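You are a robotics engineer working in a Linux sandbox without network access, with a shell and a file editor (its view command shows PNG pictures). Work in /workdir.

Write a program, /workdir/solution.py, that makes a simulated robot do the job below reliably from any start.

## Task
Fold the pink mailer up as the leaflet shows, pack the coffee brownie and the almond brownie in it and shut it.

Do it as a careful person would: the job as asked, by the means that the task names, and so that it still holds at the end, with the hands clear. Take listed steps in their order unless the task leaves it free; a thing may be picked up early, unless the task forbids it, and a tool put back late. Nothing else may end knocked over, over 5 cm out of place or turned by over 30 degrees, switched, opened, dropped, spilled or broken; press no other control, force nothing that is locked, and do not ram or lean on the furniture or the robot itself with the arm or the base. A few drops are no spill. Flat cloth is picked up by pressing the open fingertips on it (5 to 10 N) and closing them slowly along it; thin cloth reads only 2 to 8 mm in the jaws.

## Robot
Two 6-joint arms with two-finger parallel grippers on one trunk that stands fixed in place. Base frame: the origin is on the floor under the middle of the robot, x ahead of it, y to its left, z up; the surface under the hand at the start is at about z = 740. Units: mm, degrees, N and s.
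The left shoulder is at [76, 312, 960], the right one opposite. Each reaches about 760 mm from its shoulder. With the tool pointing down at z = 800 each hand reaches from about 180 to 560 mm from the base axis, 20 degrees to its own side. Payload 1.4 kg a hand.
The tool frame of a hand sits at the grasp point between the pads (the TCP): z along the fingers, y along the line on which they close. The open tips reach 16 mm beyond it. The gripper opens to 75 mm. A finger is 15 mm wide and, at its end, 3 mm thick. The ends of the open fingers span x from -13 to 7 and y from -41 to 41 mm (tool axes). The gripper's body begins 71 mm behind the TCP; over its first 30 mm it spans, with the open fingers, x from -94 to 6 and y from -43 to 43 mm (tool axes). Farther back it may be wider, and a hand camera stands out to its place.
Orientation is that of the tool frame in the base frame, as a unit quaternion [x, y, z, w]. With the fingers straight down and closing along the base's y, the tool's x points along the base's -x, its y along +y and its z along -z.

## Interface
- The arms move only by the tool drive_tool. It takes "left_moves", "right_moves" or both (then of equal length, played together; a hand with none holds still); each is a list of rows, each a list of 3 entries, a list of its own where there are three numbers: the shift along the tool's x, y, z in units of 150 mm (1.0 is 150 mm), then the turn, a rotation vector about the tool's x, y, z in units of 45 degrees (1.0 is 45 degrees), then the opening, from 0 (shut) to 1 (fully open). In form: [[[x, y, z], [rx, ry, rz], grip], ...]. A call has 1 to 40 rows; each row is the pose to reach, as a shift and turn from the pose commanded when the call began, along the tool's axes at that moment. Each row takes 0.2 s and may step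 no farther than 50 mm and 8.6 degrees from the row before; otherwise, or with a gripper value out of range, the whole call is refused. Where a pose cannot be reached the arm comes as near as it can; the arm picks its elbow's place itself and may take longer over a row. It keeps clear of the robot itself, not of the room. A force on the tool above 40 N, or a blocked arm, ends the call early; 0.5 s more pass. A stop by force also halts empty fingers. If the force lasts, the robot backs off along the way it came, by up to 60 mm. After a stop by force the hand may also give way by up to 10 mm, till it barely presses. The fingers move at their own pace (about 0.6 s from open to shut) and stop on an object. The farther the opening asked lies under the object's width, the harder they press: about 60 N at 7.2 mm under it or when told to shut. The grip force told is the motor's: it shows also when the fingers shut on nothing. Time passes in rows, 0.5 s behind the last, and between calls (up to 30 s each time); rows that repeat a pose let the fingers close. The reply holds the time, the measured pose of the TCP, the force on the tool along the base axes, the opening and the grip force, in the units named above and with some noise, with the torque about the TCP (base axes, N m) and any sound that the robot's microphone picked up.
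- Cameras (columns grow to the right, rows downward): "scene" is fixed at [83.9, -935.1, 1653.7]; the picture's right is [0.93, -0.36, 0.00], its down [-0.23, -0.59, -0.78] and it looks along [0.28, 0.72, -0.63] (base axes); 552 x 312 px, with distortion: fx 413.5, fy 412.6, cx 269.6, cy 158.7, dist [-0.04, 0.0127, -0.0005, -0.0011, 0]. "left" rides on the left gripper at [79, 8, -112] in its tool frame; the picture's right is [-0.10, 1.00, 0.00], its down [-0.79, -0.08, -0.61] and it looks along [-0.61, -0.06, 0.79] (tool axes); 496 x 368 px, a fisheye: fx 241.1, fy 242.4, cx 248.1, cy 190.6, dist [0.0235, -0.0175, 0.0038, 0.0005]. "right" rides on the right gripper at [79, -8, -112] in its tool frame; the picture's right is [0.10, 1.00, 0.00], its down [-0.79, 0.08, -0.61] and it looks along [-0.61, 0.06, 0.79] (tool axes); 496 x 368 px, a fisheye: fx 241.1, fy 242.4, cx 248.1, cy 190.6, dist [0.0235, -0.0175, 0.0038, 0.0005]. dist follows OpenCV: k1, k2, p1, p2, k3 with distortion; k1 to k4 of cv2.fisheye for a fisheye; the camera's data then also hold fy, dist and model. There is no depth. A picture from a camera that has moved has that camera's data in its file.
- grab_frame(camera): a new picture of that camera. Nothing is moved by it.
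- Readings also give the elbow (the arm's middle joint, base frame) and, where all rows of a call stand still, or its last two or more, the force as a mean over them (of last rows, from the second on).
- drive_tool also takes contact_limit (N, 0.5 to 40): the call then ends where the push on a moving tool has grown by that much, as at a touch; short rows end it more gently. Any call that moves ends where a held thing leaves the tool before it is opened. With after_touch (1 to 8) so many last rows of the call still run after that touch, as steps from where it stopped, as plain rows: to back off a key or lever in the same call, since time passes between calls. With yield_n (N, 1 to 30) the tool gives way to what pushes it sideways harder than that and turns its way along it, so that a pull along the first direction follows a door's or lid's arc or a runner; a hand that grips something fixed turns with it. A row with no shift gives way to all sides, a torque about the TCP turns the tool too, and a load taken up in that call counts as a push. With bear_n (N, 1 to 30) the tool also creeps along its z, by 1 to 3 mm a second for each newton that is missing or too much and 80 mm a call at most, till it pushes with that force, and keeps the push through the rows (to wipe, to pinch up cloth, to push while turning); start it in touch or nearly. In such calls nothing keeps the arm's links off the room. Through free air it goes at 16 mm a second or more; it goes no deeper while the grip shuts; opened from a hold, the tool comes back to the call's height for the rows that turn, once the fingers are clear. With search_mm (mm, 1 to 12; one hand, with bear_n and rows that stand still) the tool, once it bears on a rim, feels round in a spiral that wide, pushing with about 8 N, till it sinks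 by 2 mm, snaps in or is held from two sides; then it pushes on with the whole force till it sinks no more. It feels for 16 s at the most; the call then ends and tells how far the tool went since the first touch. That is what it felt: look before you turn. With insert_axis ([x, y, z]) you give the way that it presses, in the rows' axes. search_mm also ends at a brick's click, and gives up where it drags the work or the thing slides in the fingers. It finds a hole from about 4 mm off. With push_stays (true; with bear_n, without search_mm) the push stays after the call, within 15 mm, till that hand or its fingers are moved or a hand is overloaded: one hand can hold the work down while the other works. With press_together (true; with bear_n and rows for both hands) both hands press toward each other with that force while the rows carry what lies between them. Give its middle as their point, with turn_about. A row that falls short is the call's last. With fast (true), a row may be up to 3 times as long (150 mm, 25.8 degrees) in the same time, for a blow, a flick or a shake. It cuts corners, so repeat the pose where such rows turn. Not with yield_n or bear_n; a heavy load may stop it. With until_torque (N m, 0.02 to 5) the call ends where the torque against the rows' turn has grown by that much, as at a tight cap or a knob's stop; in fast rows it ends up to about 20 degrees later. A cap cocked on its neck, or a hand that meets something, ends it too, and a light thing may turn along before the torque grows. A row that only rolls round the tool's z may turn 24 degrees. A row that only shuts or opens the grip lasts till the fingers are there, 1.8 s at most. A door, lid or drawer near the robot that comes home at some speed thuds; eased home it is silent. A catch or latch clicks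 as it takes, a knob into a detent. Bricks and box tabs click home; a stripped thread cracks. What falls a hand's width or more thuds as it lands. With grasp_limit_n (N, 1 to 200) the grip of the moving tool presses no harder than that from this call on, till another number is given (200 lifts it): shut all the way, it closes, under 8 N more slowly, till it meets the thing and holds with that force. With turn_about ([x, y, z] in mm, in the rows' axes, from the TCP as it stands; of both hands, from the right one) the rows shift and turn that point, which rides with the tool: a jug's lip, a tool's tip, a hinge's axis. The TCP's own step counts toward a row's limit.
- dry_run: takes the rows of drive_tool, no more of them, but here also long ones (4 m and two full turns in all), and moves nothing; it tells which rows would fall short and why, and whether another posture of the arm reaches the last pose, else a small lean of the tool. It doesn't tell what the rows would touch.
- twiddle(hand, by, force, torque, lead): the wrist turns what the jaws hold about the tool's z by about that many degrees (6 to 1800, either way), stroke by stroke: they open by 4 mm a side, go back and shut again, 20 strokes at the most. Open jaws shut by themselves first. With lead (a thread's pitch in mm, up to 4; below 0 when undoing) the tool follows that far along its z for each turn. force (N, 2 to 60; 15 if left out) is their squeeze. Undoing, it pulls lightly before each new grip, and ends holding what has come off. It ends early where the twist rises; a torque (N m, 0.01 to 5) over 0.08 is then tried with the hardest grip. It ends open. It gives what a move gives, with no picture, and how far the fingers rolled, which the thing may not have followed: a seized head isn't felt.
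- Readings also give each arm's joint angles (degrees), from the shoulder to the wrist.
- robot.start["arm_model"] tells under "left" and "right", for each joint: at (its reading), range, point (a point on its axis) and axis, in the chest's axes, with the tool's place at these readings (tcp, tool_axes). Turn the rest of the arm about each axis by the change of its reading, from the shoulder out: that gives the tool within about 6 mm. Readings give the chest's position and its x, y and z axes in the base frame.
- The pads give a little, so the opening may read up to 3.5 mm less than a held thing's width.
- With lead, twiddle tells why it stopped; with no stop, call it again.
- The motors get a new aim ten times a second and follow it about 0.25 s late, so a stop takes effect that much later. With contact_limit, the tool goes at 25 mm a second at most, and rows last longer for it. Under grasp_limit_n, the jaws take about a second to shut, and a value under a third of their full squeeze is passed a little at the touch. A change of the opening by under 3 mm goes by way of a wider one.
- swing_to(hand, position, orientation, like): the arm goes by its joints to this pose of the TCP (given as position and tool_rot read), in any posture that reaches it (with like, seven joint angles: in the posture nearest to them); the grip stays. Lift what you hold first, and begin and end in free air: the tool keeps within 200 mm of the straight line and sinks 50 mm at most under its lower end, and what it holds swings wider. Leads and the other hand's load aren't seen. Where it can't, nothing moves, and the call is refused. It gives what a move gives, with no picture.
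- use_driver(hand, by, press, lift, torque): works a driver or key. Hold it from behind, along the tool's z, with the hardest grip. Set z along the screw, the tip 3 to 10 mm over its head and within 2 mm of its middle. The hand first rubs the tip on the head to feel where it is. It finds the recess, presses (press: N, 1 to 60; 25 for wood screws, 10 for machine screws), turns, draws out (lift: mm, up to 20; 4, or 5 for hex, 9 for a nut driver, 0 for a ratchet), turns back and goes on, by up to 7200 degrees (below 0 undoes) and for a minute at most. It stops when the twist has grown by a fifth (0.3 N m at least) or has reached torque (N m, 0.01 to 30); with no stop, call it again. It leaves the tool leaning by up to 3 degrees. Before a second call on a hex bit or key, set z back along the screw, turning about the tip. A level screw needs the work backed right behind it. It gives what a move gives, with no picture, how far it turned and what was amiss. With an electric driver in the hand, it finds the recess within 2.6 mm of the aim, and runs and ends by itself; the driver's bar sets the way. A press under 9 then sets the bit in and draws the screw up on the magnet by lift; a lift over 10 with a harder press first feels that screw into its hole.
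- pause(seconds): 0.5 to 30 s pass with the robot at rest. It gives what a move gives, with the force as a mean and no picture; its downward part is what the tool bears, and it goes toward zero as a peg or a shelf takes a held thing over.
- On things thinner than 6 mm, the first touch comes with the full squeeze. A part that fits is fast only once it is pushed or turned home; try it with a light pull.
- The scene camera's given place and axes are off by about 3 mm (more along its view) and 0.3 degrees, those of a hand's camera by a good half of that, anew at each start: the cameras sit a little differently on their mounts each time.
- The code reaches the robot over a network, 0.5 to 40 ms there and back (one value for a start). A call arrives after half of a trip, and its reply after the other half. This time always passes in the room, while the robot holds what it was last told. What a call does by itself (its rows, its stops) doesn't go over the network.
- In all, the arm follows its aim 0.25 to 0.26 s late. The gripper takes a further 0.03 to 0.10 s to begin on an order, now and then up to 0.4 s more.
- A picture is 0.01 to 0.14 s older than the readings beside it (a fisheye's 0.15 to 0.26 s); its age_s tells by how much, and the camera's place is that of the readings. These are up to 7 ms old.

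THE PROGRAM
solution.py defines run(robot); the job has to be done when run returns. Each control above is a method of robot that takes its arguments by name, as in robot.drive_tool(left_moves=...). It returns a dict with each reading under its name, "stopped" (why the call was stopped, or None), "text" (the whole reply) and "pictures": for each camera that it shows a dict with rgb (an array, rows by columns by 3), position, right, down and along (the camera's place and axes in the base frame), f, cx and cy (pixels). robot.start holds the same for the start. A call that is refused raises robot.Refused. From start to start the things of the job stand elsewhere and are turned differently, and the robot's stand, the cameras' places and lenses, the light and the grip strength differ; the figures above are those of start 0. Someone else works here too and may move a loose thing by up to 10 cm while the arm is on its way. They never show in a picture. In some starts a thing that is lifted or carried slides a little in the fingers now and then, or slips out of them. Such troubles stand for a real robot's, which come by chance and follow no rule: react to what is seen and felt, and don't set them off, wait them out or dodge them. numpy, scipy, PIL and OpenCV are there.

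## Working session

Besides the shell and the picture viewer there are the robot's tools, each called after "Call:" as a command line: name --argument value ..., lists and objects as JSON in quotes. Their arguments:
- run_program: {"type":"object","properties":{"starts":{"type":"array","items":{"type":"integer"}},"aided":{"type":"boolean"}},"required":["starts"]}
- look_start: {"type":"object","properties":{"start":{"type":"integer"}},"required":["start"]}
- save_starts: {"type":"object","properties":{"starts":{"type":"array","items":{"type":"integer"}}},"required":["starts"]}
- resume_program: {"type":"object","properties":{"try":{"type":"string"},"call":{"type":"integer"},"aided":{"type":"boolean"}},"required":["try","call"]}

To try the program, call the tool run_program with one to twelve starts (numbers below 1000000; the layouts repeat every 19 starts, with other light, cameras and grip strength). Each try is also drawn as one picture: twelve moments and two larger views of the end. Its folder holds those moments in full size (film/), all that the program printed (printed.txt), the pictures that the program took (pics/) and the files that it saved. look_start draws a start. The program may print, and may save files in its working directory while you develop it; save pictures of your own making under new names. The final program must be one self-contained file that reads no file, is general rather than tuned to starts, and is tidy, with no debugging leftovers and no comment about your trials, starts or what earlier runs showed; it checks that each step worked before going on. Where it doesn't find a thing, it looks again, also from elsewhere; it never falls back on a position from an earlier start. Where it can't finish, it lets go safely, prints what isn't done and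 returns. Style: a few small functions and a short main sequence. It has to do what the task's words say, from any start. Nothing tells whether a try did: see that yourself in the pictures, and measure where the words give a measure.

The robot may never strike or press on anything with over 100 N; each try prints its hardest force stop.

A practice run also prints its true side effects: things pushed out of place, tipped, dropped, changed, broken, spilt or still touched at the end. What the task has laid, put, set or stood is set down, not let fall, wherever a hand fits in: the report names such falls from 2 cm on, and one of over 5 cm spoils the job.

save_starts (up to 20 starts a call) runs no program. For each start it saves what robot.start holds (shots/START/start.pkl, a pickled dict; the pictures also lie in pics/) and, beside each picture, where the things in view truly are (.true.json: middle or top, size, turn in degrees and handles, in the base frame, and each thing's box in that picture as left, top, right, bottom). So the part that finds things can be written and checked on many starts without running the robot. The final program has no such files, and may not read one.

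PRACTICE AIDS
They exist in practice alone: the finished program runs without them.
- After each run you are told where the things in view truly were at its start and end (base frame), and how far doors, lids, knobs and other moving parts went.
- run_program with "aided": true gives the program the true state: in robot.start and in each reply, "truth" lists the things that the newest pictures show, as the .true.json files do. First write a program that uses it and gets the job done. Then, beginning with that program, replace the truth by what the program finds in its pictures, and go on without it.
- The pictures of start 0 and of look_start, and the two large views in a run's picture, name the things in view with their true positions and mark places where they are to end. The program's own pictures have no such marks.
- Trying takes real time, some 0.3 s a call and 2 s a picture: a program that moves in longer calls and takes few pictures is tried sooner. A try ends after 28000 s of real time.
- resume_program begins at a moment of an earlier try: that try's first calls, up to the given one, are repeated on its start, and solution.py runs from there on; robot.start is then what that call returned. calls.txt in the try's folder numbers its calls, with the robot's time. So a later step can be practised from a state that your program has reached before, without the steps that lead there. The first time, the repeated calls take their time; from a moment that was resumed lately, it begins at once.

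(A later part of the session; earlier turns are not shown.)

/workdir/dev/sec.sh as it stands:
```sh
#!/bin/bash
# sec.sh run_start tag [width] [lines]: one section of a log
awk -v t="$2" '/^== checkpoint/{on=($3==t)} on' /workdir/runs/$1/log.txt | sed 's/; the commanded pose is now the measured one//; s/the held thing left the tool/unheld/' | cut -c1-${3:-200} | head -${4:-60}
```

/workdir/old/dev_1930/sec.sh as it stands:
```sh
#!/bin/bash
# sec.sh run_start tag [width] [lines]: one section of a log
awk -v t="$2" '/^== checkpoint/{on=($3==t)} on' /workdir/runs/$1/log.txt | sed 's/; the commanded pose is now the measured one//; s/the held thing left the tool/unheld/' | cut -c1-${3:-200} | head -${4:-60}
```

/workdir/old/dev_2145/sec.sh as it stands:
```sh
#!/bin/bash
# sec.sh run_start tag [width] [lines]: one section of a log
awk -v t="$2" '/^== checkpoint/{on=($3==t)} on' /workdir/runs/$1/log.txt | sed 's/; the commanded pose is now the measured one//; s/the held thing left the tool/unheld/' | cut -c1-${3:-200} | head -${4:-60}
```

```bash
cd /workdir/dev; cat p2_arm.py
```

```text
# ---------------------------------------------------------------- arms

SHOULDER, UPPER, FORE, CRANK, WRIST = 20.0, 264.0, 252.25, 13.772, 73.8
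WRIST_IN_TOOL = np.array([-44.0, 0.0, -166.55])
TIP = np.array([0.0, 0.0, 16.0])
LOW = np.array([-148, -88, 2, -88, 2, -118]) + 3.0
HIGH = np.array([173, 118, 175, 88, 178, 118]) - 3.0
FRICTION = np.array([0.25, 0.95, 0.75, 0.55, 0.55, 0.55])
STIFFNESS = np.array([80, 80, 80, 10, 10, 10]) * 1000 * np.pi / 180
ERROR_SPREAD = np.r_[[2.5] * 6, 15, 15, 5, 0.7, 0.7, 0.7, 1.2, 1.2, 1.2, 0.2, 0.2, 0.2, 0.3, 0.3, 0.3, [0.15] * 6]
FLIP = np.diag([-1.0, 1.0, -1.0])
ROBOT = pose([0, 0, 741.5], turn(Z * -90))


def loads(q):
    """The shares of their greatest weight that the three pitch joints bear."""
    hand = 1.7 * sin(q[1] + q[2] + q[3])
    fore = hand + 5.2 * sin(q[1] + q[2] - CRANK)
    return np.array([(fore + 8.5 * sin(q[1])) / 12, fore / 6, hand / 1.7])


class Arm:
    """One arm: its kinematics, the errors of its readings and what it was last told."""

    def __init__(self, start, name):
        self.name, self.side = name, 1 if name == "right" else -1
        chest = pose(start["chest position"], Rotation.from_matrix(np.array(start["chest axes"]).T).as_matrix())
        self.base = chest @ pose([60, -300 * self.side, 0])
        self.mirror = np.diag([1.0, self.side, 1.0, 1.0])
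        self.error = np.zeros(len(ERROR_SPREAD))
        self.sights = []
        self.lead, self.drag, self.push, self.grip = np.zeros(6), np.zeros((2, 6)), np.zeros(3), 1.0
        self.command, self.point = None, TIP
        self.read(start)
        self.q, self.mount = self.angles, inv(self.reading) @ Camera(start["pictures"][name]).pose

    def read(self, reply):
        self.reading = pose(reply[self.name + "_position"], Rotation.from_quat(reply[self.name + "_tool_rot"]).as_matrix())
        self.angles = self.inverse(self.reading)
        self.gap = reply[self.name + "_finger_gap"]
        self.force = np.array(reply[self.name + "_contact_force"])

    def rest(self):
        self.command, self.q, self.lead, self.push = self.reading, self.angles, np.zeros(6), np.zeros(3)

    def forward(self, q):
        pitch, fore = q[1] + q[2] + q[3] - 180, q[1] + q[2] - CRANK
        out = SHOULDER + UPPER * sin(q[1]) + FORE * sin(fore) - WRIST * sin(pitch)
        up = UPPER * cos(q[1]) + FORE * cos(fore) - WRIST * cos(pitch)
        R = turn(Z * q[0]) @ turn(Y * pitch) @ turn(X * (90 - q[4])) @ turn(Z * -q[5]) @ FLIP
        T = pose(np.array([out * cos(q[0]), out * sin(q[0]), up]) - R @ WRIST_IN_TOOL, R)
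        return self.base @ self.mirror @ T @ self.mirror

    def inverse(self, T):
        """The joint angles for a pose as it is read; they may lie beyond the limits."""
        T = self.mirror @ inv(self.base) @ T @ self.mirror
        wrist = apply(T, WRIST_IN_TOOL)
        swing = heading(wrist)
        M = turn(Z * -swing) @ T[:3, :3] @ FLIP
        pitch, lean = np.degrees([np.arctan2(M[0, 2], M[2, 2]), np.arcsin(np.clip(-M[1, 2], -1, 1))])
        out = np.hypot(*wrist[:2]) - SHOULDER + WRIST * sin(pitch)
        up = wrist[2] + WRIST * cos(pitch)
        bend = np.degrees(np.arccos(np.clip((out ** 2 + up ** 2 - UPPER ** 2 - FORE ** 2) / (2 * UPPER * FORE), -1, 1)))
        raised = heading([up, out]) - heading([UPPER + FORE * cos(bend), FORE * sin(bend)])
        elbow = bend + CRANK
        return np.array([swing, raised, elbow, pitch + 180 - raised - elbow, 90 - lean, -heading([M[1, 1], M[1, 0]])])

    def slack(self, q, lead, error):
        return error[:6] + np.r_[0, error[18:21] * loads(q), 0, 0] + error[21:27] * lead

    def truly(self, q, lead=None, error=None):
        """Where the tool really is when the joints read q."""
        error = self.error if error is None else error
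        slack = self.slack(q, self.lead if lead is None else lead, error)
        return self.base @ nudge(error[6:12]) @ inv(self.base) @ self.forward(q + slack)

    def joints_for(self, T):
        """The readings at which the tool really is at this pose."""
        q = self.inverse(self.base @ inv(nudge(self.error[6:12])) @ inv(self.base) @ T)
        return q - self.slack(q, self.lead, self.error)

    def room(self, T):
        """By how many degrees the joints stay within their limits at this pose."""
        q = self.joints_for(T)
        return min((q - LOW).min(), (HIGH - q).min(), q[2] - CRANK - 8)

    @property
    def aim(self):
        return self.truly(self.q)

    @property
    def place(self):
        return self.truly(self.angles)

    @property
    def lag(self):
        return apply(self.aim, self.point) - apply(self.place, self.point)

    def felt(self):
        """The force with which the tool pushes, by how far it has stayed behind its aim."""
        J = slopes(lambda q: apply(self.forward(q), self.point), self.q)[1]
        return self.push + np.linalg.solve(J @ np.diag(180 / np.pi / STIFFNESS) @ J.T, self.lag)

    def camera_pose(self, q, lead, error):
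        return self.truly(q, lead, error) @ self.mount @ nudge(error[12:18])

    def calibrate(self, seen, spread):
        """Fits the errors of the readings to the camera poses that were seen, if this new one agrees with the others."""
        def misfit(x):
            rows = [weight @ apart(np.eye(4), inv(T) @ self.camera_pose(q, lead, x)) for q, lead, T, weight in sights]
            return np.concatenate(rows + [x / ERROR_SPREAD])

        sights, error = self.sights + [(self.angles, self.lead, seen, np.linalg.cholesky(np.linalg.inv(spread)).T)], self.error
        for _ in range(3):
            value, J = slopes(misfit, error)
            error = error - np.linalg.lstsq(J, value, rcond=None)[0]
        note(self.name[0], round((misfit(error) ** 2).sum()))
        if (misfit(error) ** 2).sum() < 30 + 20 * len(sights):
            self.sights, self.error = sights, error

    def row(self, q, grip, push, point):
        """The next commanded pose: it leads the joints by their friction and by the force that is asked."""
        self.lead = np.clip(self.lead + (q - self.q) / 0.15, -1, 1)
        self.q, self.grip, self.push, self.point = q, grip, push, point
        told = q + self.lead * FRICTION * np.r_[1, 0.6 + 0.7 * loads(q)[0], 1, 1, 1, 1]
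        told = told + (self.drag[0] * (1 - self.lead) + self.drag[1] * (1 + self.lead)) / 2
        if push.any():
            told = told + slopes(lambda a: apply(self.forward(a), point), q)[1].T @ push * 180 / np.pi / STIFFNESS
        return self.forward(np.clip(told, LOW - 2, HIGH + 2))

    def learn(self, moved):
        """Takes what is left of a free move as friction, and leads each joint towards its aim again."""
        short = self.q - self.angles
        for j in np.flatnonzero((moved * self.lead > 0.1) | (short * self.lead > 0.1)):
            if abs(self.lead[j]) > 0.9:
                way = int(self.lead[j] > 0)
                self.drag[way, j] = np.clip(self.drag[way, j] + 0.8 * short[j], -1, 1)
        self.lead = np.where(abs(short) > 0.2, np.sign(short), self.lead)


def spot(p, lean=(0, 0), camera=-90):
    """A fingertip's pose: its place, how far the hand leans towards x and y, and the heading of the camera's side."""
    along = -np.r_[np.tan(np.radians(lean)), 1]
    return pose(p, facing(along, [cos(camera), sin(camera), 0]))


class Path:
    """The rows of one arm, from where it was last sent.

    They are given as poses of a point of the tool in a frame whose x points to the arm's own side.
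    """

    def __init__(self, arm, frame=ROBOT, tip=TIP):
        self.arm, self.rows, self.q, self.grip = arm, [], arm.q, arm.grip
        self.frame, self.tool = frame @ np.diag([arm.side, 1, 1, 1]), pose(-np.asarray(tip, float)) @ arm.mirror
        self.T, self.push = self.local(arm.aim), arm.push @ self.frame[:3, :3]

    def local(self, T):
        return inv(self.frame) @ T @ inv(self.tool)

    def joints(self, T):
        return self.arm.joints_for(self.frame @ T @ self.tool)

    def room(self, T):
        return self.arm.room(self.frame @ T @ self.tool)

    def add(self, q):
        self.q = np.clip(q, LOW, HIGH)
        self.rows.append((self.q, self.grip, self.frame[:3, :3] @ self.push, inv(self.tool)[:3, 3]))

    def to(self, goal=None, pace=30.0, push=None, rows=1):
        """A straight move, at so many mm a row, while the force at the point changes to the one given."""
        start, first = self.T, self.push
        goal = start if goal is None else goal
        push = first if push is None else np.asarray(push, float)
        d = apart(start, goal)
        n = int(np.ceil(max(rows, np.linalg.norm(d[:3]) / pace, np.linalg.norm(d[3:]) / min(6, pace / 2.5),
                            np.linalg.norm(push - first) / 3) - 1e-6))
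        for i in range(1, n + 1):
            self.push = first + (push - first) * i / n
            self.add(self.joints(between(start, goal, i / n)))
        self.T = goal
        return self

    def by(self, shift, **how):
        return self.to(pose(shift) @ self.T, **how)

    def swing(self, goal):
        """A move by the joints, which never sinks under its lower end."""
        first, last = self.q, np.clip(self.joints(goal), LOW, HIGH)
        trail = [self.arm.truly(first + (last - first) * s) for s in np.linspace(0, 1, 9)]
        steps = np.array([apart(a, b) for a, b in zip(trail, trail[1:])]).reshape(8, 2, 3)
        n = int(8 * (np.linalg.norm(steps, axis=2) / [34, 6]).max()) + 1
        for i in range(1, n + 1):
            T = self.local(self.arm.truly(first + (last - first) * i / n))
            T[2, 3] = max(T[2, 3], min(self.T[2, 3], goal[2, 3]))
            self.add(self.joints(T))
        self.T = goal
        return self

    def jaws(self, gap, rows=0):
        self.grip = float(np.clip(gap / 75, 0, 1))
        return self.wait(rows)

    def wait(self, rows):
        for _ in range(rows):
            self.add(self.q)
        return self


class Hands:
    """Both arms, the calls that move them, and what is known of the things on the table."""

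    def __init__(self, robot):
        self.robot, self.heard = robot, ""
        self.both = self.left, self.right = Arm(robot.start, "left"), Arm(robot.start, "right")
        self.box, self.angles, self.locked = None, dict.fromkeys(PANELS, 0), set()
        self.brownies, self.far, self.station = {}, None, None

    def path(self, arm, tip=TIP):
        return Path(arm, self.box, tip)

    def other(self, arm):
        return self.left if arm is self.right else self.right

    def nearest(self, p):
        return self.right if p[1] < 0 else self.left

    def heed(self, reply):
        self.reply = reply
        self.heard += " ".join(re.findall("heard: (.*)", reply["text"]))
        for arm in self.both:
            arm.read(reply)

    def anchor(self, arm):
        """Sends an arm to where it is, so that its commanded pose is known again."""
        arm.command = arm.reading
        self.heed(self.robot.swing_to(hand=arm.name, position=arm.command[:3, 3].tolist(),
                                      orientation=Rotation.from_matrix(arm.command[:3, :3]).as_quat().tolist()))

    def send(self, rows, **options):
        """Drives through the first of these poses in one call; gives the ones that are left."""
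        arms, steps = list(rows[0]), []
        for arm in arms:
            if arm.command is None:
                self.anchor(arm)
        last = {arm: arm.command for arm in arms}
        for row in rows:
            n = int((np.linalg.norm([apart(last[arm], row[arm][0]).reshape(2, 3) for arm in arms], axis=2) / [47, 7]).max()) + 1
            steps += [{arm: (between(last[arm], row[arm][0], k / n), row[arm][1]) for arm in arms} for k in range(1, n + 1)]
            last = {arm: row[arm][0] for arm in arms}
        moves, count = {arm.name + "_moves": [] for arm in arms}, 0
        while count < min(40, len(steps)) and all(not m or np.linalg.norm(m[-1][1]) < 2.3 for m in moves.values()):
            for arm, (T, grip) in steps[count].items():
                D = inv(arm.command) @ T
                moves[arm.name + "_moves"].append([(D[:3, 3] / 150).tolist(), (turn_of(D[:3, :3]) / 45).tolist(), grip])
            count += 1
        self.heed(self.robot.drive_tool(**moves, **options))
        stopped = self.reply["stopped"] or ""
        unheld = re.search(r"row (\d+).*left the tool", stopped)
        if unheld:
            idle = {arm: (arm.command, arm.grip) for arm in self.both if arm.command is not None}
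            for arm in self.both:
                arm.command = arm.reading
            return [{**idle, **row} for row in steps[min(int(unheld[1]), len(steps) - 1):]]
        if stopped:
            for arm in self.both:
                arm.rest()
            raise Bumped(stopped)
        short = re.findall(r"out of reach.*?row (\d+).*?short by ([\d.]+) mm", self.reply["text"])
        for arm in arms:
            arm.command = None if "out of reach" in self.reply["text"] else steps[count - 1][arm][0]
        if any(float(distance) > 40 for _, distance in short):
            for arm in arms:
                arm.q = arm.angles
            raise Bumped("a pose is out of reach")
        return steps[min([count] + [int(row) for row, _ in short]):]

    def play(self, *paths, **options):
        """Runs the paths side by side."""
        count = max(len(path.rows) for path in paths)
        for path in paths:
            path.wait(count - len(path.rows))
        rows = [{path.arm: (path.arm.row(*path.rows[i]), path.rows[i][1]) for path in paths} for i in range(count)]
        while rows:
            rows = self.send(rows, **options)

    def place(self, *paths, within=1.5):
        """Runs free moves and corrects their ends by the readings."""
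        for _ in range(4):
            before = [path.arm.angles for path in paths]
            self.play(*[path.wait(2) for path in paths])
            off = [path.arm for path in paths if np.linalg.norm(apart(path.arm.place, path.arm.aim)[:3]) > within]
            for path, angles in zip(paths, before):
                lead = path.arm.lead
                path.arm.learn(path.arm.angles - angles)
                if path.arm not in off:
                    path.arm.lead = lead
            if not off:
                break
            paths = [Path(arm) for arm in off]

    def settle(self):
        """Waits till both hands stand still, as pictures are older than the readings."""
        for _ in range(5):
            before = [arm.reading for arm in self.both]
            self.heed(self.robot.pause(seconds=0.5))
            if max(np.linalg.norm(apart(T, arm.reading) * [1, 1, 1, 4, 4, 4]) for T, arm in zip(before, self.both)) < 2:
                break

    def look(self, arm=None):
        """A picture from an arm's camera, with the pose at which it really is; else from the scene camera."""
        name = arm.name if arm else "scene"
        if arm:
            self.settle()
        camera = Camera(self.robot.grab_frame(camera=name)["pictures"][name])
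        if arm:
            arm.angles = arm.inverse(camera.pose @ inv(arm.mount))
            camera.pose = arm.camera_pose(arm.angles, arm.lead, arm.error)
        return camera
```

```bash
cd /workdir/dev; ./sec.sh 052_start4 shut_lid 330 30; echo; ./sec.sh 052_start6 shut_lid 330 20; echo; ./sec.sh 053_start26 shut_lid 330 40; sed -n '/^def pinch_tuck/,/^def shut_lid/p' old/dev_2145/p9_lid.py ../old/dev_2145/p9_lid.py 2>/dev/null | head -70
```

```text
== checkpoint shut_lid call 451 t=952.7
#457 fit 0.98 0.1s true(449,-18,-93) err(0.1,-1.0,-0.1) Rfe=90 Rbe=90 Ro=90 Rr=83[90] Ri=96[90] Lfe=90 Lo=90 Lr=88 Li=91
#461 gripped 2.4 2.4: alm=482,-8,752,-93 cof=432,0,752,88 | l tip(-106,68,133) off(2,2,4) F(0,0,-1) g2 | r tip(105,67,131) off(-2,1,0) F(1,0,1) g2
#462 lowered:  | l tip(-85,1,102) off(0,-3,2) F(0,4,-3) g2 | r tip(86,2,102) off(0,-1,3) F(0,2,-2) g2
  #463 t=979.5 ["right hand out of reach, approached as far as the arm can: row 1 (row 1: the arm can't take that pose from this posture; short by 0.0 mm and 3.0 degrees)"] @ leave_wing:1<tuck_in:3<shut_lid:7
#463 left the wing:  | r tip(85,1,103) off(-134,76,-27) F(135,-126,154) g30
#467 on tuck:  | l tip(-75,-2,102) off(10,-5,2) F(-1,7,-3) g2
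#468 left the wing:  | l tip(-221,-62,136) off(-3,13,7) F(0,-2,0) g30
#474 propped:  | l tip(-88,-40,64) off(-2,0,2) F(2,0,-9) g0
#483 tuck folded [0.  1.1 0.1]:  | r tip(14,2,124) off(4,12,8) F(-1,3,-4) g36
#485 unpropped:  | l tip(-171,-32,97) off(-1,9,4) F(1,-1,-1) g0 | r tip(11,0,124) off(1,10,8) F(-1,0,-3) g37
#486 pressed:  | l tip(-171,-36,98) off(-2,5,5) F(1,0,-2) g0 | r tip(10,-38,90) off(1,16,22) F(-2,-2,-15) g70
#487 lid free:  | r tip(7,-48,131) off(-2,6,5) F(0,-1,-2) g70
#493 fit 0.96 0.6s true(425,-27,-90) err(-0.5,-1.7,0.2) Lid=50 Tk=82 Rfe=90 Rbe=90 Rw=88 Ro=90 Rr=83[90] Ri=96[90] Lw=88 Lo=90 Lr=88 Li=91
  #494 t=1045.6 ['left hand out of reach, approached as far as the arm can: row 13 (row 13: the arm would meet the other arm; short by 7.0 mm and 3.0 degrees)'] @ fold_wings:3<shut_lid:6<steps:3
  #497 t=1049.4 ["right hand out of reach, approached as far as the arm can: row 9 (row 9: the arm would meet the robot's body; short by 14.0 mm and 6.0 degrees)"] @ fold_wings:3<shut_lid:6<steps:3
  #500 t=1051.8 ["left hand out of reach, approached as far as the arm can: row 1 (row 1: the arm would meet the robot's body; short by 3.0 mm and 2.0 degrees)"] @ fold_wings:3<shut_lid:6<steps:3
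  #503 t=1054.0 ["left hand out of reach, approached as far as the arm can: row 1 (row 1: the arm would meet the robot's body; short by 4.0 mm and 2.0 degrees)", "right hand out of reach, approached as far as the arm can: row 1 (row 1: the arm would meet the robot's body; short by 6.0 mm and 1.0 degrees)"] @ fold_wings:3<shut_li
  #506 t=1056.7 ["left hand out of reach, approached as far as the arm can: row 2 (row 2: the arm would meet the robot's body; short by 10.0 mm and 7.0 degrees)", "right hand out of reach, approached as far as the arm can: row 2 (row 2: the arm would meet the robot's body; short by 32.0 mm and 7.0 degrees)"] @ fold_wings:5<shut_
#506 gripped 66.0 65.6: Lid=50 Tk=82 Rw=88 Lw=88 box=429,-18,-90,0 alm=460,-16,752,-88 cof=408,-12,752,93 | l tip(-117,-62,53) off(-26,-56,-22) F(8,57,-19) g66 | r tip(133,-51,80) off(21,-26,56) F(-8,68,-50) g66
#509 lowered:  | l tip(-82,1,92) off(4,-4,-9) F(-1,0,1) g0 | r tip(88,-11,76) off(-1,-13,-19) F(0,7,0) g1
#510 left the wing:  | r tip(218,-71,129) off(-1,4,0) F(3,-3,4) g30
#515 on tuck: 
#516 left the wing:  | l tip(-219,-63,131) off(0,13,2) F(-3,-5,6) g30
#522 propped:  | l tip(-105,-49,27) off(-17,-10,-36) F(-1,-1,1) g0
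#531 tuck folded [ 0.  -1.2 -3.3]:  | r tip(12,-8,118) off(1,2,1) F(0,0,-1) g36
#533 unpropped:  | l tip(-173,-30,99) off(-2,10,4) F(1,-1,-1) g0 | r tip(13,-9,116) off(3,1,-1) F(0,0,-1) g36
#534 pressed:  | l tip(-173,-36,99) off(-2,5,5) F(2,0,-2) g0 | r tip(20,-69,51) off(12,-16,-16) F(0,1,-1) g70
#535 lid free:  | r tip(7,-56,130) off(-2,-2,5) F(0,0,-2) g70
#541 fit 0.95 0.4s true(520,-24,-99) err(0.7,-1.4,-0.6) Lid=26 Tk=82 Rfe=90 Rw=80[87] Ro=90 Rr=83[90] Ri=97[90] Lfe=90 Lw=79[89] Lo=90 Lr=88 Li=91

== checkpoint shut_lid call 550 t=1082.2
#556 fit 0.98 0.2s true(451,-7,-94) err(-0.5,0.6,0.0) Rfe=90 Rbe=90 Ro=90 Rr=80[90] Ri=100[90] Lfe=90 Lo=90 Lr=82[90] Li=97[90]
#561 gripped 2.4 2.4: cof=420,-10,752,87 | l tip(-104,73,130) off(4,1,1) F(-1,0,0) g2 | r tip(107,72,128) off(-2,0,0) F(0,0,0) g2
#562 lowered:  | l tip(-86,2,104) off(-1,-1,5) F(1,3,-3) g2 | r tip(86,2,98) off(0,-1,-2) F(0,1,-1) g2
#563 left the wing:  | r tip(224,-66,132) off(4,9,3) F(0,-2,1) g30
#566 on tuck: 
  #567 t=1122.1 ["left hand out of reach, approached as far as the arm can: row 1 (row 1: the arm can't take that pose from this posture; short by 0.0 mm and 4.0 degrees)"] @ leave_wing:1<tuck_in:8<shut_lid:7
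#567 left the wing:  | l tip(-87,1,105) off(133,76,-24) F(-95,-97,114) g30
#574 propped:  | l tip(-93,-50,43) off(-8,-12,-22) F(-1,0,-3) g4
  #578 STOPPED stopped in row 4 (right hand): the arm was blocked @ tuck_in:15<shut_lid:7<steps:3
#585 fit 0.80 0.6s true(462,-92,-32) err(17.6,102.5,-75.7) F=84[88] Rfe=90 Rbe=90 Ro=90 Rr=83[90] Ri=96[90] Lfe=90 Lbe=90 Lw=94[70] Lo=90 Lr=80[90] Li=99[90]
   SUPERVISED

== checkpoint shut_lid call 441 t=956.3
#446 fit 0.98 0.1s true(448,-9,-97) err(0.1,0.3,-0.2) Lid=-3 Rfe=90 Rbe=90 Ro=90 Rr=82[90] Ri=98[90] Lfe=90 Lo=90 Lr=84[90]
#451 gripped 2.4 2.4: cof=428,0,752,-96 | l tip(-103,72,131) off(4,3,2) F(-1,-1,0) g2 | r tip(104,75,137) off(-3,5,6) F(0,0,-1) g2
#452 lowered:  | l tip(-85,-1,102) off(2,-2,8) F(0,7,-4) g2 | r tip(86,2,106) off(0,0,7) F(-1,3,-3) g2
#453 left the wing:  | r tip(220,-62,140) off(0,13,10) F(-1,-1,-2) g30
#458 on tuck: 
  #459 t=996.9 ['left hand out of reach, approached as far as the arm can: row 1 (row 1: joint 4 at its end (1 is at the shoulder); short by 0.0 mm and 3.0 degrees)'] @ leave_wing:1<close_lid:11<shut_lid:5
#461 left the wing:  | l tip(-225,-65,129) off(-6,10,-1) F(-1,-4,3) g30
#466 propped:  | l tip(-89,-42,60) off(-1,-3,-3) F(0,0,-11) g0
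#477 tuck folded [ 0.   1.1 -2. ]:  | r tip(8,16,119) off(-2,14,7) F(0,2,-2) g24
#479 unpropped:  | l tip(-173,-32,95) off(-3,7,0) F(0,-2,0) g0 | r tip(7,13,118) off(-3,12,7) F(0,-1,-2) g24
#480 pressed:  | l tip(-173,-37,97) off(-3,2,1) F(1,0,-1) g0 | r tip(6,-27,84) off(-4,24,18) F(-1,-3,-13) g73
#481 lid free:  | r tip(6,-43,131) off(-4,8,6) F(0,-1,-2) g72
#487 fit 0.98 0.5s true(427,-11,-99) err(1.5,-1.0,-0.8) Lid=50 Tk=94 Rbe=90 Rw=88 Ro=90 Rr=81[90] Ri=98[90] Lfe=90 Lw=88 Lo=90 Lr=86[90] Li=93[90]
  #489 t=1058.9 ["right hand out of reach, approached as far as the arm can: row 5 (row 5: the arm would meet the robot's body; short by 11.0 mm and 0.0 degrees)"] @ raise_lid:5<close_lid:5<shut_lid:5
#493 lid raised: Lid=50 Tk=94 Rw=88 Lw=88 Lr=86 Li=93 box=421,1,-99,0 alm=452,-8,752,82 cof=406,0,752,-97 | r tip(57,-20,142) off(-1,1,5) F(-1,0,-1) g0
#500 fit 0.95 0.3s true(446,-5,-96) err(0.3,-1.8,-0.3) Lid=29 Tk=94[89] Rfe=90 Rw=83[89] Ro=90 Rr=81[90] Ri=98[90] Lfe=90 Lw=82[89] Lo=90 Lr=86[90] Li=93[90]
#504 on tuck: Lid=29 Rw=83 Lw=82 box=440,6,-96,0 alm=470,0,752,85 cof=424,4,752,-94 | r tip(8,-7,142) off(-2,10,11) F(0,-1,-4) g56
#507 propped:  | l tip(-88,-43,59) off(-2,-3,-3) F(1,1,-12) g0
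#512 tuck folded [ 0.   1.  -2.5]:  | r tip(8,8,115) off(-2,7,4) F(0,2,-2) g27
#514 unpropped:  | l tip(-171,-39,95) off(-3,2,0) F(1,0,0) g0 | r tip(9,8,115) off(-2,7,3) F(0,-1,-2) g24
#515 pressed:  | r tip(8,-34,69) off(-2,17,3) F(0,-2,-8) g72
#516 lid free:  | r tip(5,-40,134) off(-5,11,10) F(0,-1,-3) g72
#522 fit 0.98 0.4s true(442,-7,-97) err(0.5,-1.5,0.1) Rfe=90 Rbe=90 Rw=89 Ro=90 Rr=81[90] Ri=98[90] Lfe=90 Lbe=90 Lw=89 Lo=90 Lr=86[90] Li=93[90]
def pinch_tuck(hands, path, bend, slant, push):
    """Brings the near fingertip to the outside of the tuck and the far one, once it reaches, as far down the lid."""
    reach, tilt = table(bend, (0, 48, 14), (60, 45, 8), (90, 43, 3), (130, 40, 3))
    gap = min(75, 2 * reach * cos(bend / 2) + 3)
    near = apply(on_lid(hands, "tuck", slant, bend), [10, LID + reach, -2])
    return path.jaws(gap).to(jaws_at(near, max(tilt, slant + bend / 2 - 180)) @ pose(-Y * gap / 2), push=push, pace=7)


def jaws_at(p, tilt):
    """A pose with the jaws closing across the lid's front edge, tilted towards the robot."""
    return pose(p, turn(X * tilt) @ leaning(p, 12)[:3, :3])


def tuck_in(hands, arm):
    """The jaws squeeze the tuck against the propped lid, then steer it behind the front wall."""
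    other = hands.other(arm)
    leave_wing(hands, arm)
    start = pinch_tuck(hands, hands.path(arm), -16, LOWERED - 2, None).T
    hands.place(hands.path(arm).jaws(75).swing(pose([130, -10, 10]) @ start).to(pose([40, 0, 15]) @ start).to(start, pace=12), within=2.5)
    hands.play(pinch_tuck(hands, hands.path(arm), 2, LOWERED, -Z * 0.4).wait(1))
    report(hands, 'on tuck', 'scene')
    leave_wing(hands, other)
    prop_lid(hands, other)
    more = np.zeros(3)
    for bend in (10, 22, 36, 52, 68, 84, 100, 115, 130):
        axes = on_lid(hands, "tuck", PROPPED, bend)[:3, :3]
        force = np.array([0, 0.3 + bend / 110, min(3.9, 0.8 + bend / 7)]) + more
        path = pinch_tuck(hands, hands.path(arm), bend, PROPPED, axes @ force)
        hands.play(path.wait(1))
        more += 0.5 * (arm.felt() @ path.frame[:3, :3] @ axes - force) * [0, 1, 1]
    report(hands, f'tuck folded {more}', 'scene')
    hands.play(hands.path(arm).to(push=[0, 0.5, -1.5], rows=3))
    hands.play(hands.path(other, TOE).to(push=[0, 0, 0]).by([35, 0, 3], pace=9).by([50, 0, 30]))
    report(hands, 'unpropped', 'scene')
    path = hands.path(arm)
    for slant in (142, 150, 156, 161):
        pinch_tuck(hands, path, 130, slant, [0, -0.3, -1.8])
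    for slant, gap, tilt in ((162, 40, 27), (164, 54, 8), (170, 70, 0), (177, 70, -6), (183, 70, -8)):
        far = apply(on_lid(hands, "tuck", slant), [10, LID - 40, -2])
        path.jaws(gap).to(jaws_at(far, tilt) @ pose(Y * gap / 2), push=-Z * 3.5, pace=7)
    hands.play(path.to(push=-Z * 7).wait(2))
    report(hands, 'pressed', 'scene')
    hands.play(lift_off(hands, arm, 60))
    report(hands, 'lid free', 'scene')
```

```bash
cd /workdir/dev; cat t26.py; wc -l sim.py; cat p4_model.py
```

```text
from t24 import *
import t23
WATCH='''
def report(hands,tag,cam=None):
    A=sim.angles(); tip=apply(folded('tuck',A),[0,301,0])
    if tag.startswith(('tuck folded','unpropped')): sim.note=getattr(sim,'note','')+f"{tag[:4]}:s{A['back']+A['lid']:.0f},b{A['tuck']:.0f} "
'''
def full(a):
    seed,err,code=a; sim,G,hands=world(seed,(460,0,-92),t23.OPEN,1.0,t23.PRE+code); exec(WATCH,G)
    try: G['begin_lid'](hands,err); G['close_lid'](hands,hands.right)
    except G['NotDone'] as e: sim.note='NOTDONE '+str(e)
    return f'{seed} {err} '+sim.note+brief(summary(sim))
def fulls(cases,code=''):
    with mp.Pool(2) as p:
        for l in p.imap(full,[(s,e,code) for s,e in cases]): print(l[:230],flush=True)
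if __name__=='__main__': fulls([(0,[0,0,0]),(1,[0,0,5]),(2,[0,0,-5]),(3,[0,5,2]),(4,[0,-5,4]),(5,[0,0,8]),(6,[4,5,-3]),(7,[-4,-5,-3])])
175 sim.py
# ---------------------------------------------------------------- the mailer
# Its frame: x to the right, y towards the lid, z up, from the middle of the floor's card.

TABLE, CARD = 740.0, 3.0
SIDE, END, HEIGHT = 98.3, 61.5, 63.0
EAR, RIM, INNER, LID, WING = 94.8, 161.5, 168.1, 244.2, 87.0


def mirrored(half):
    return half + [(-x, y) for x, y in half[::-1]]


def panels():
    """Each panel's parent, a point and the axis of its crease, and its outline in the flat blank."""
    notch = [(0, -114.8), (7.1, -117.5), (10.5, -124.5)]
    parts = {"floor": (None, None, None, mirrored([(SIDE, -END), (SIDE, END)])),
             "front": ("floor", (0, -END), -X, mirrored(notch + [(EAR, -124.5), (EAR, -END)])),
             "back": ("floor", (0, END), X, mirrored([(EAR, END), (EAR, END + HEIGHT)])),
             "lid": ("back", (0, END + HEIGHT), X, mirrored([(WING, END + HEIGHT), (WING, LID)])),
             "tuck": ("lid", (0, LID), X, mirrored([(82.8, LID), (82.8, 284), (77, 295), (67, 301)]))}
    ear = [(EAR, 64), (153.2, 64), (153.2, 107.5), (128, 121.2), (EAR, 123.5)]
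    wing = [(WING, 126), (107.5, 132.8), (126.3, 152), (141.7, 176.5), (141.7, 220), (WING, 238)]
    inner = [(INNER, 59.3), (230.4, 56.8), (230.4, 44), (233.2, 43), (233.2, 22), (230.4, 21)]
    for s in (1, -1):
        def part(parent, x, outline, flip=1):
            return parent, (s * x, 0), -s * Y, [(s * u, flip * v) for u, v in outline][::s * flip]

        parts["front ear", s] = part("front", EAR, ear, -1)
        parts["back ear", s] = part("back", EAR, ear)
        parts["wing", s] = part("lid", WING, wing)
        parts["outer", s] = part("floor", SIDE, [(SIDE, -END), (RIM, -END), (RIM, END), (SIDE, END)])
        parts["rim", s] = part(("outer", s), RIM, [(RIM, -59.6), (INNER, -59.3), (INNER, 59.3), (RIM, 59.6)])
        parts["inner", s] = part(("rim", s), INNER, [(u, -v) for u, v in inner] + inner[::-1])
    return parts


PANELS = panels()
LARGE = [name for name in PANELS if name != "floor" and "ear" not in name[0]]


def folded(name, angles):
    """Takes points of a panel from the flat blank to where these angles put them."""
    parent, point, axis, _ = PANELS[name]
    if parent is None:
        return np.eye(4)
    return folded(parent, angles) @ hinge((*point, 0), axis * angles.get(name, 0))


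def border(name, step):
    """Points all round a panel of the flat blank, and the outward directions there."""
    corners = np.pad(PANELS[name][3], ((0, 0), (0, 1)))
    return np.array([(a + (b - a) * share, unit(np.cross(b - a, Z))) for a, b in zip(corners, np.roll(corners, -1, 0)) if (a != b).any()
                     for share in np.linspace(0, 1, int(np.linalg.norm(b - a) / step) + 1, endpoint=False)]).transpose(1, 0, 2)


def cut_edge():
    """Points along the flat blank's outer edge, and the outward directions there."""
    def on_card(p):
        return any(cv2.pointPolygonTest(np.float32(outline), tuple(p[:2]), False) >= 0 for *_, outline in PANELS.values())

    return np.array([(p + Z * CARD / 2, out) for name in PANELS for p, out in zip(*border(name, 3))
                     if not (on_card(p + out) or on_card(p + 5 * out))]).transpose(1, 0, 2)


BORDERS = {name: border(name, 30)[0] for name in PANELS}
OUTLINE, OUTWARD = cut_edge()
CONTENTS = np.array([(u, v, z) for u in (-66, 66) for v in (-46, 52) for z in (5, 22)])


def shape(box, angles):
    """The borders of all panels in the base frame."""
    poses = {None: box}
    for name, (parent, point, axis, _) in PANELS.items():
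        poses[name] = poses[parent] @ hinge((*point, 0), axis * angles.get(name, 0)) if parent else box
    return [apply(poses[name], BORDERS[name]) for name in PANELS]


def lying(x, y, yaw):
    return pose([x, y, TABLE + CARD / 2], turn(Z * yaw))
```

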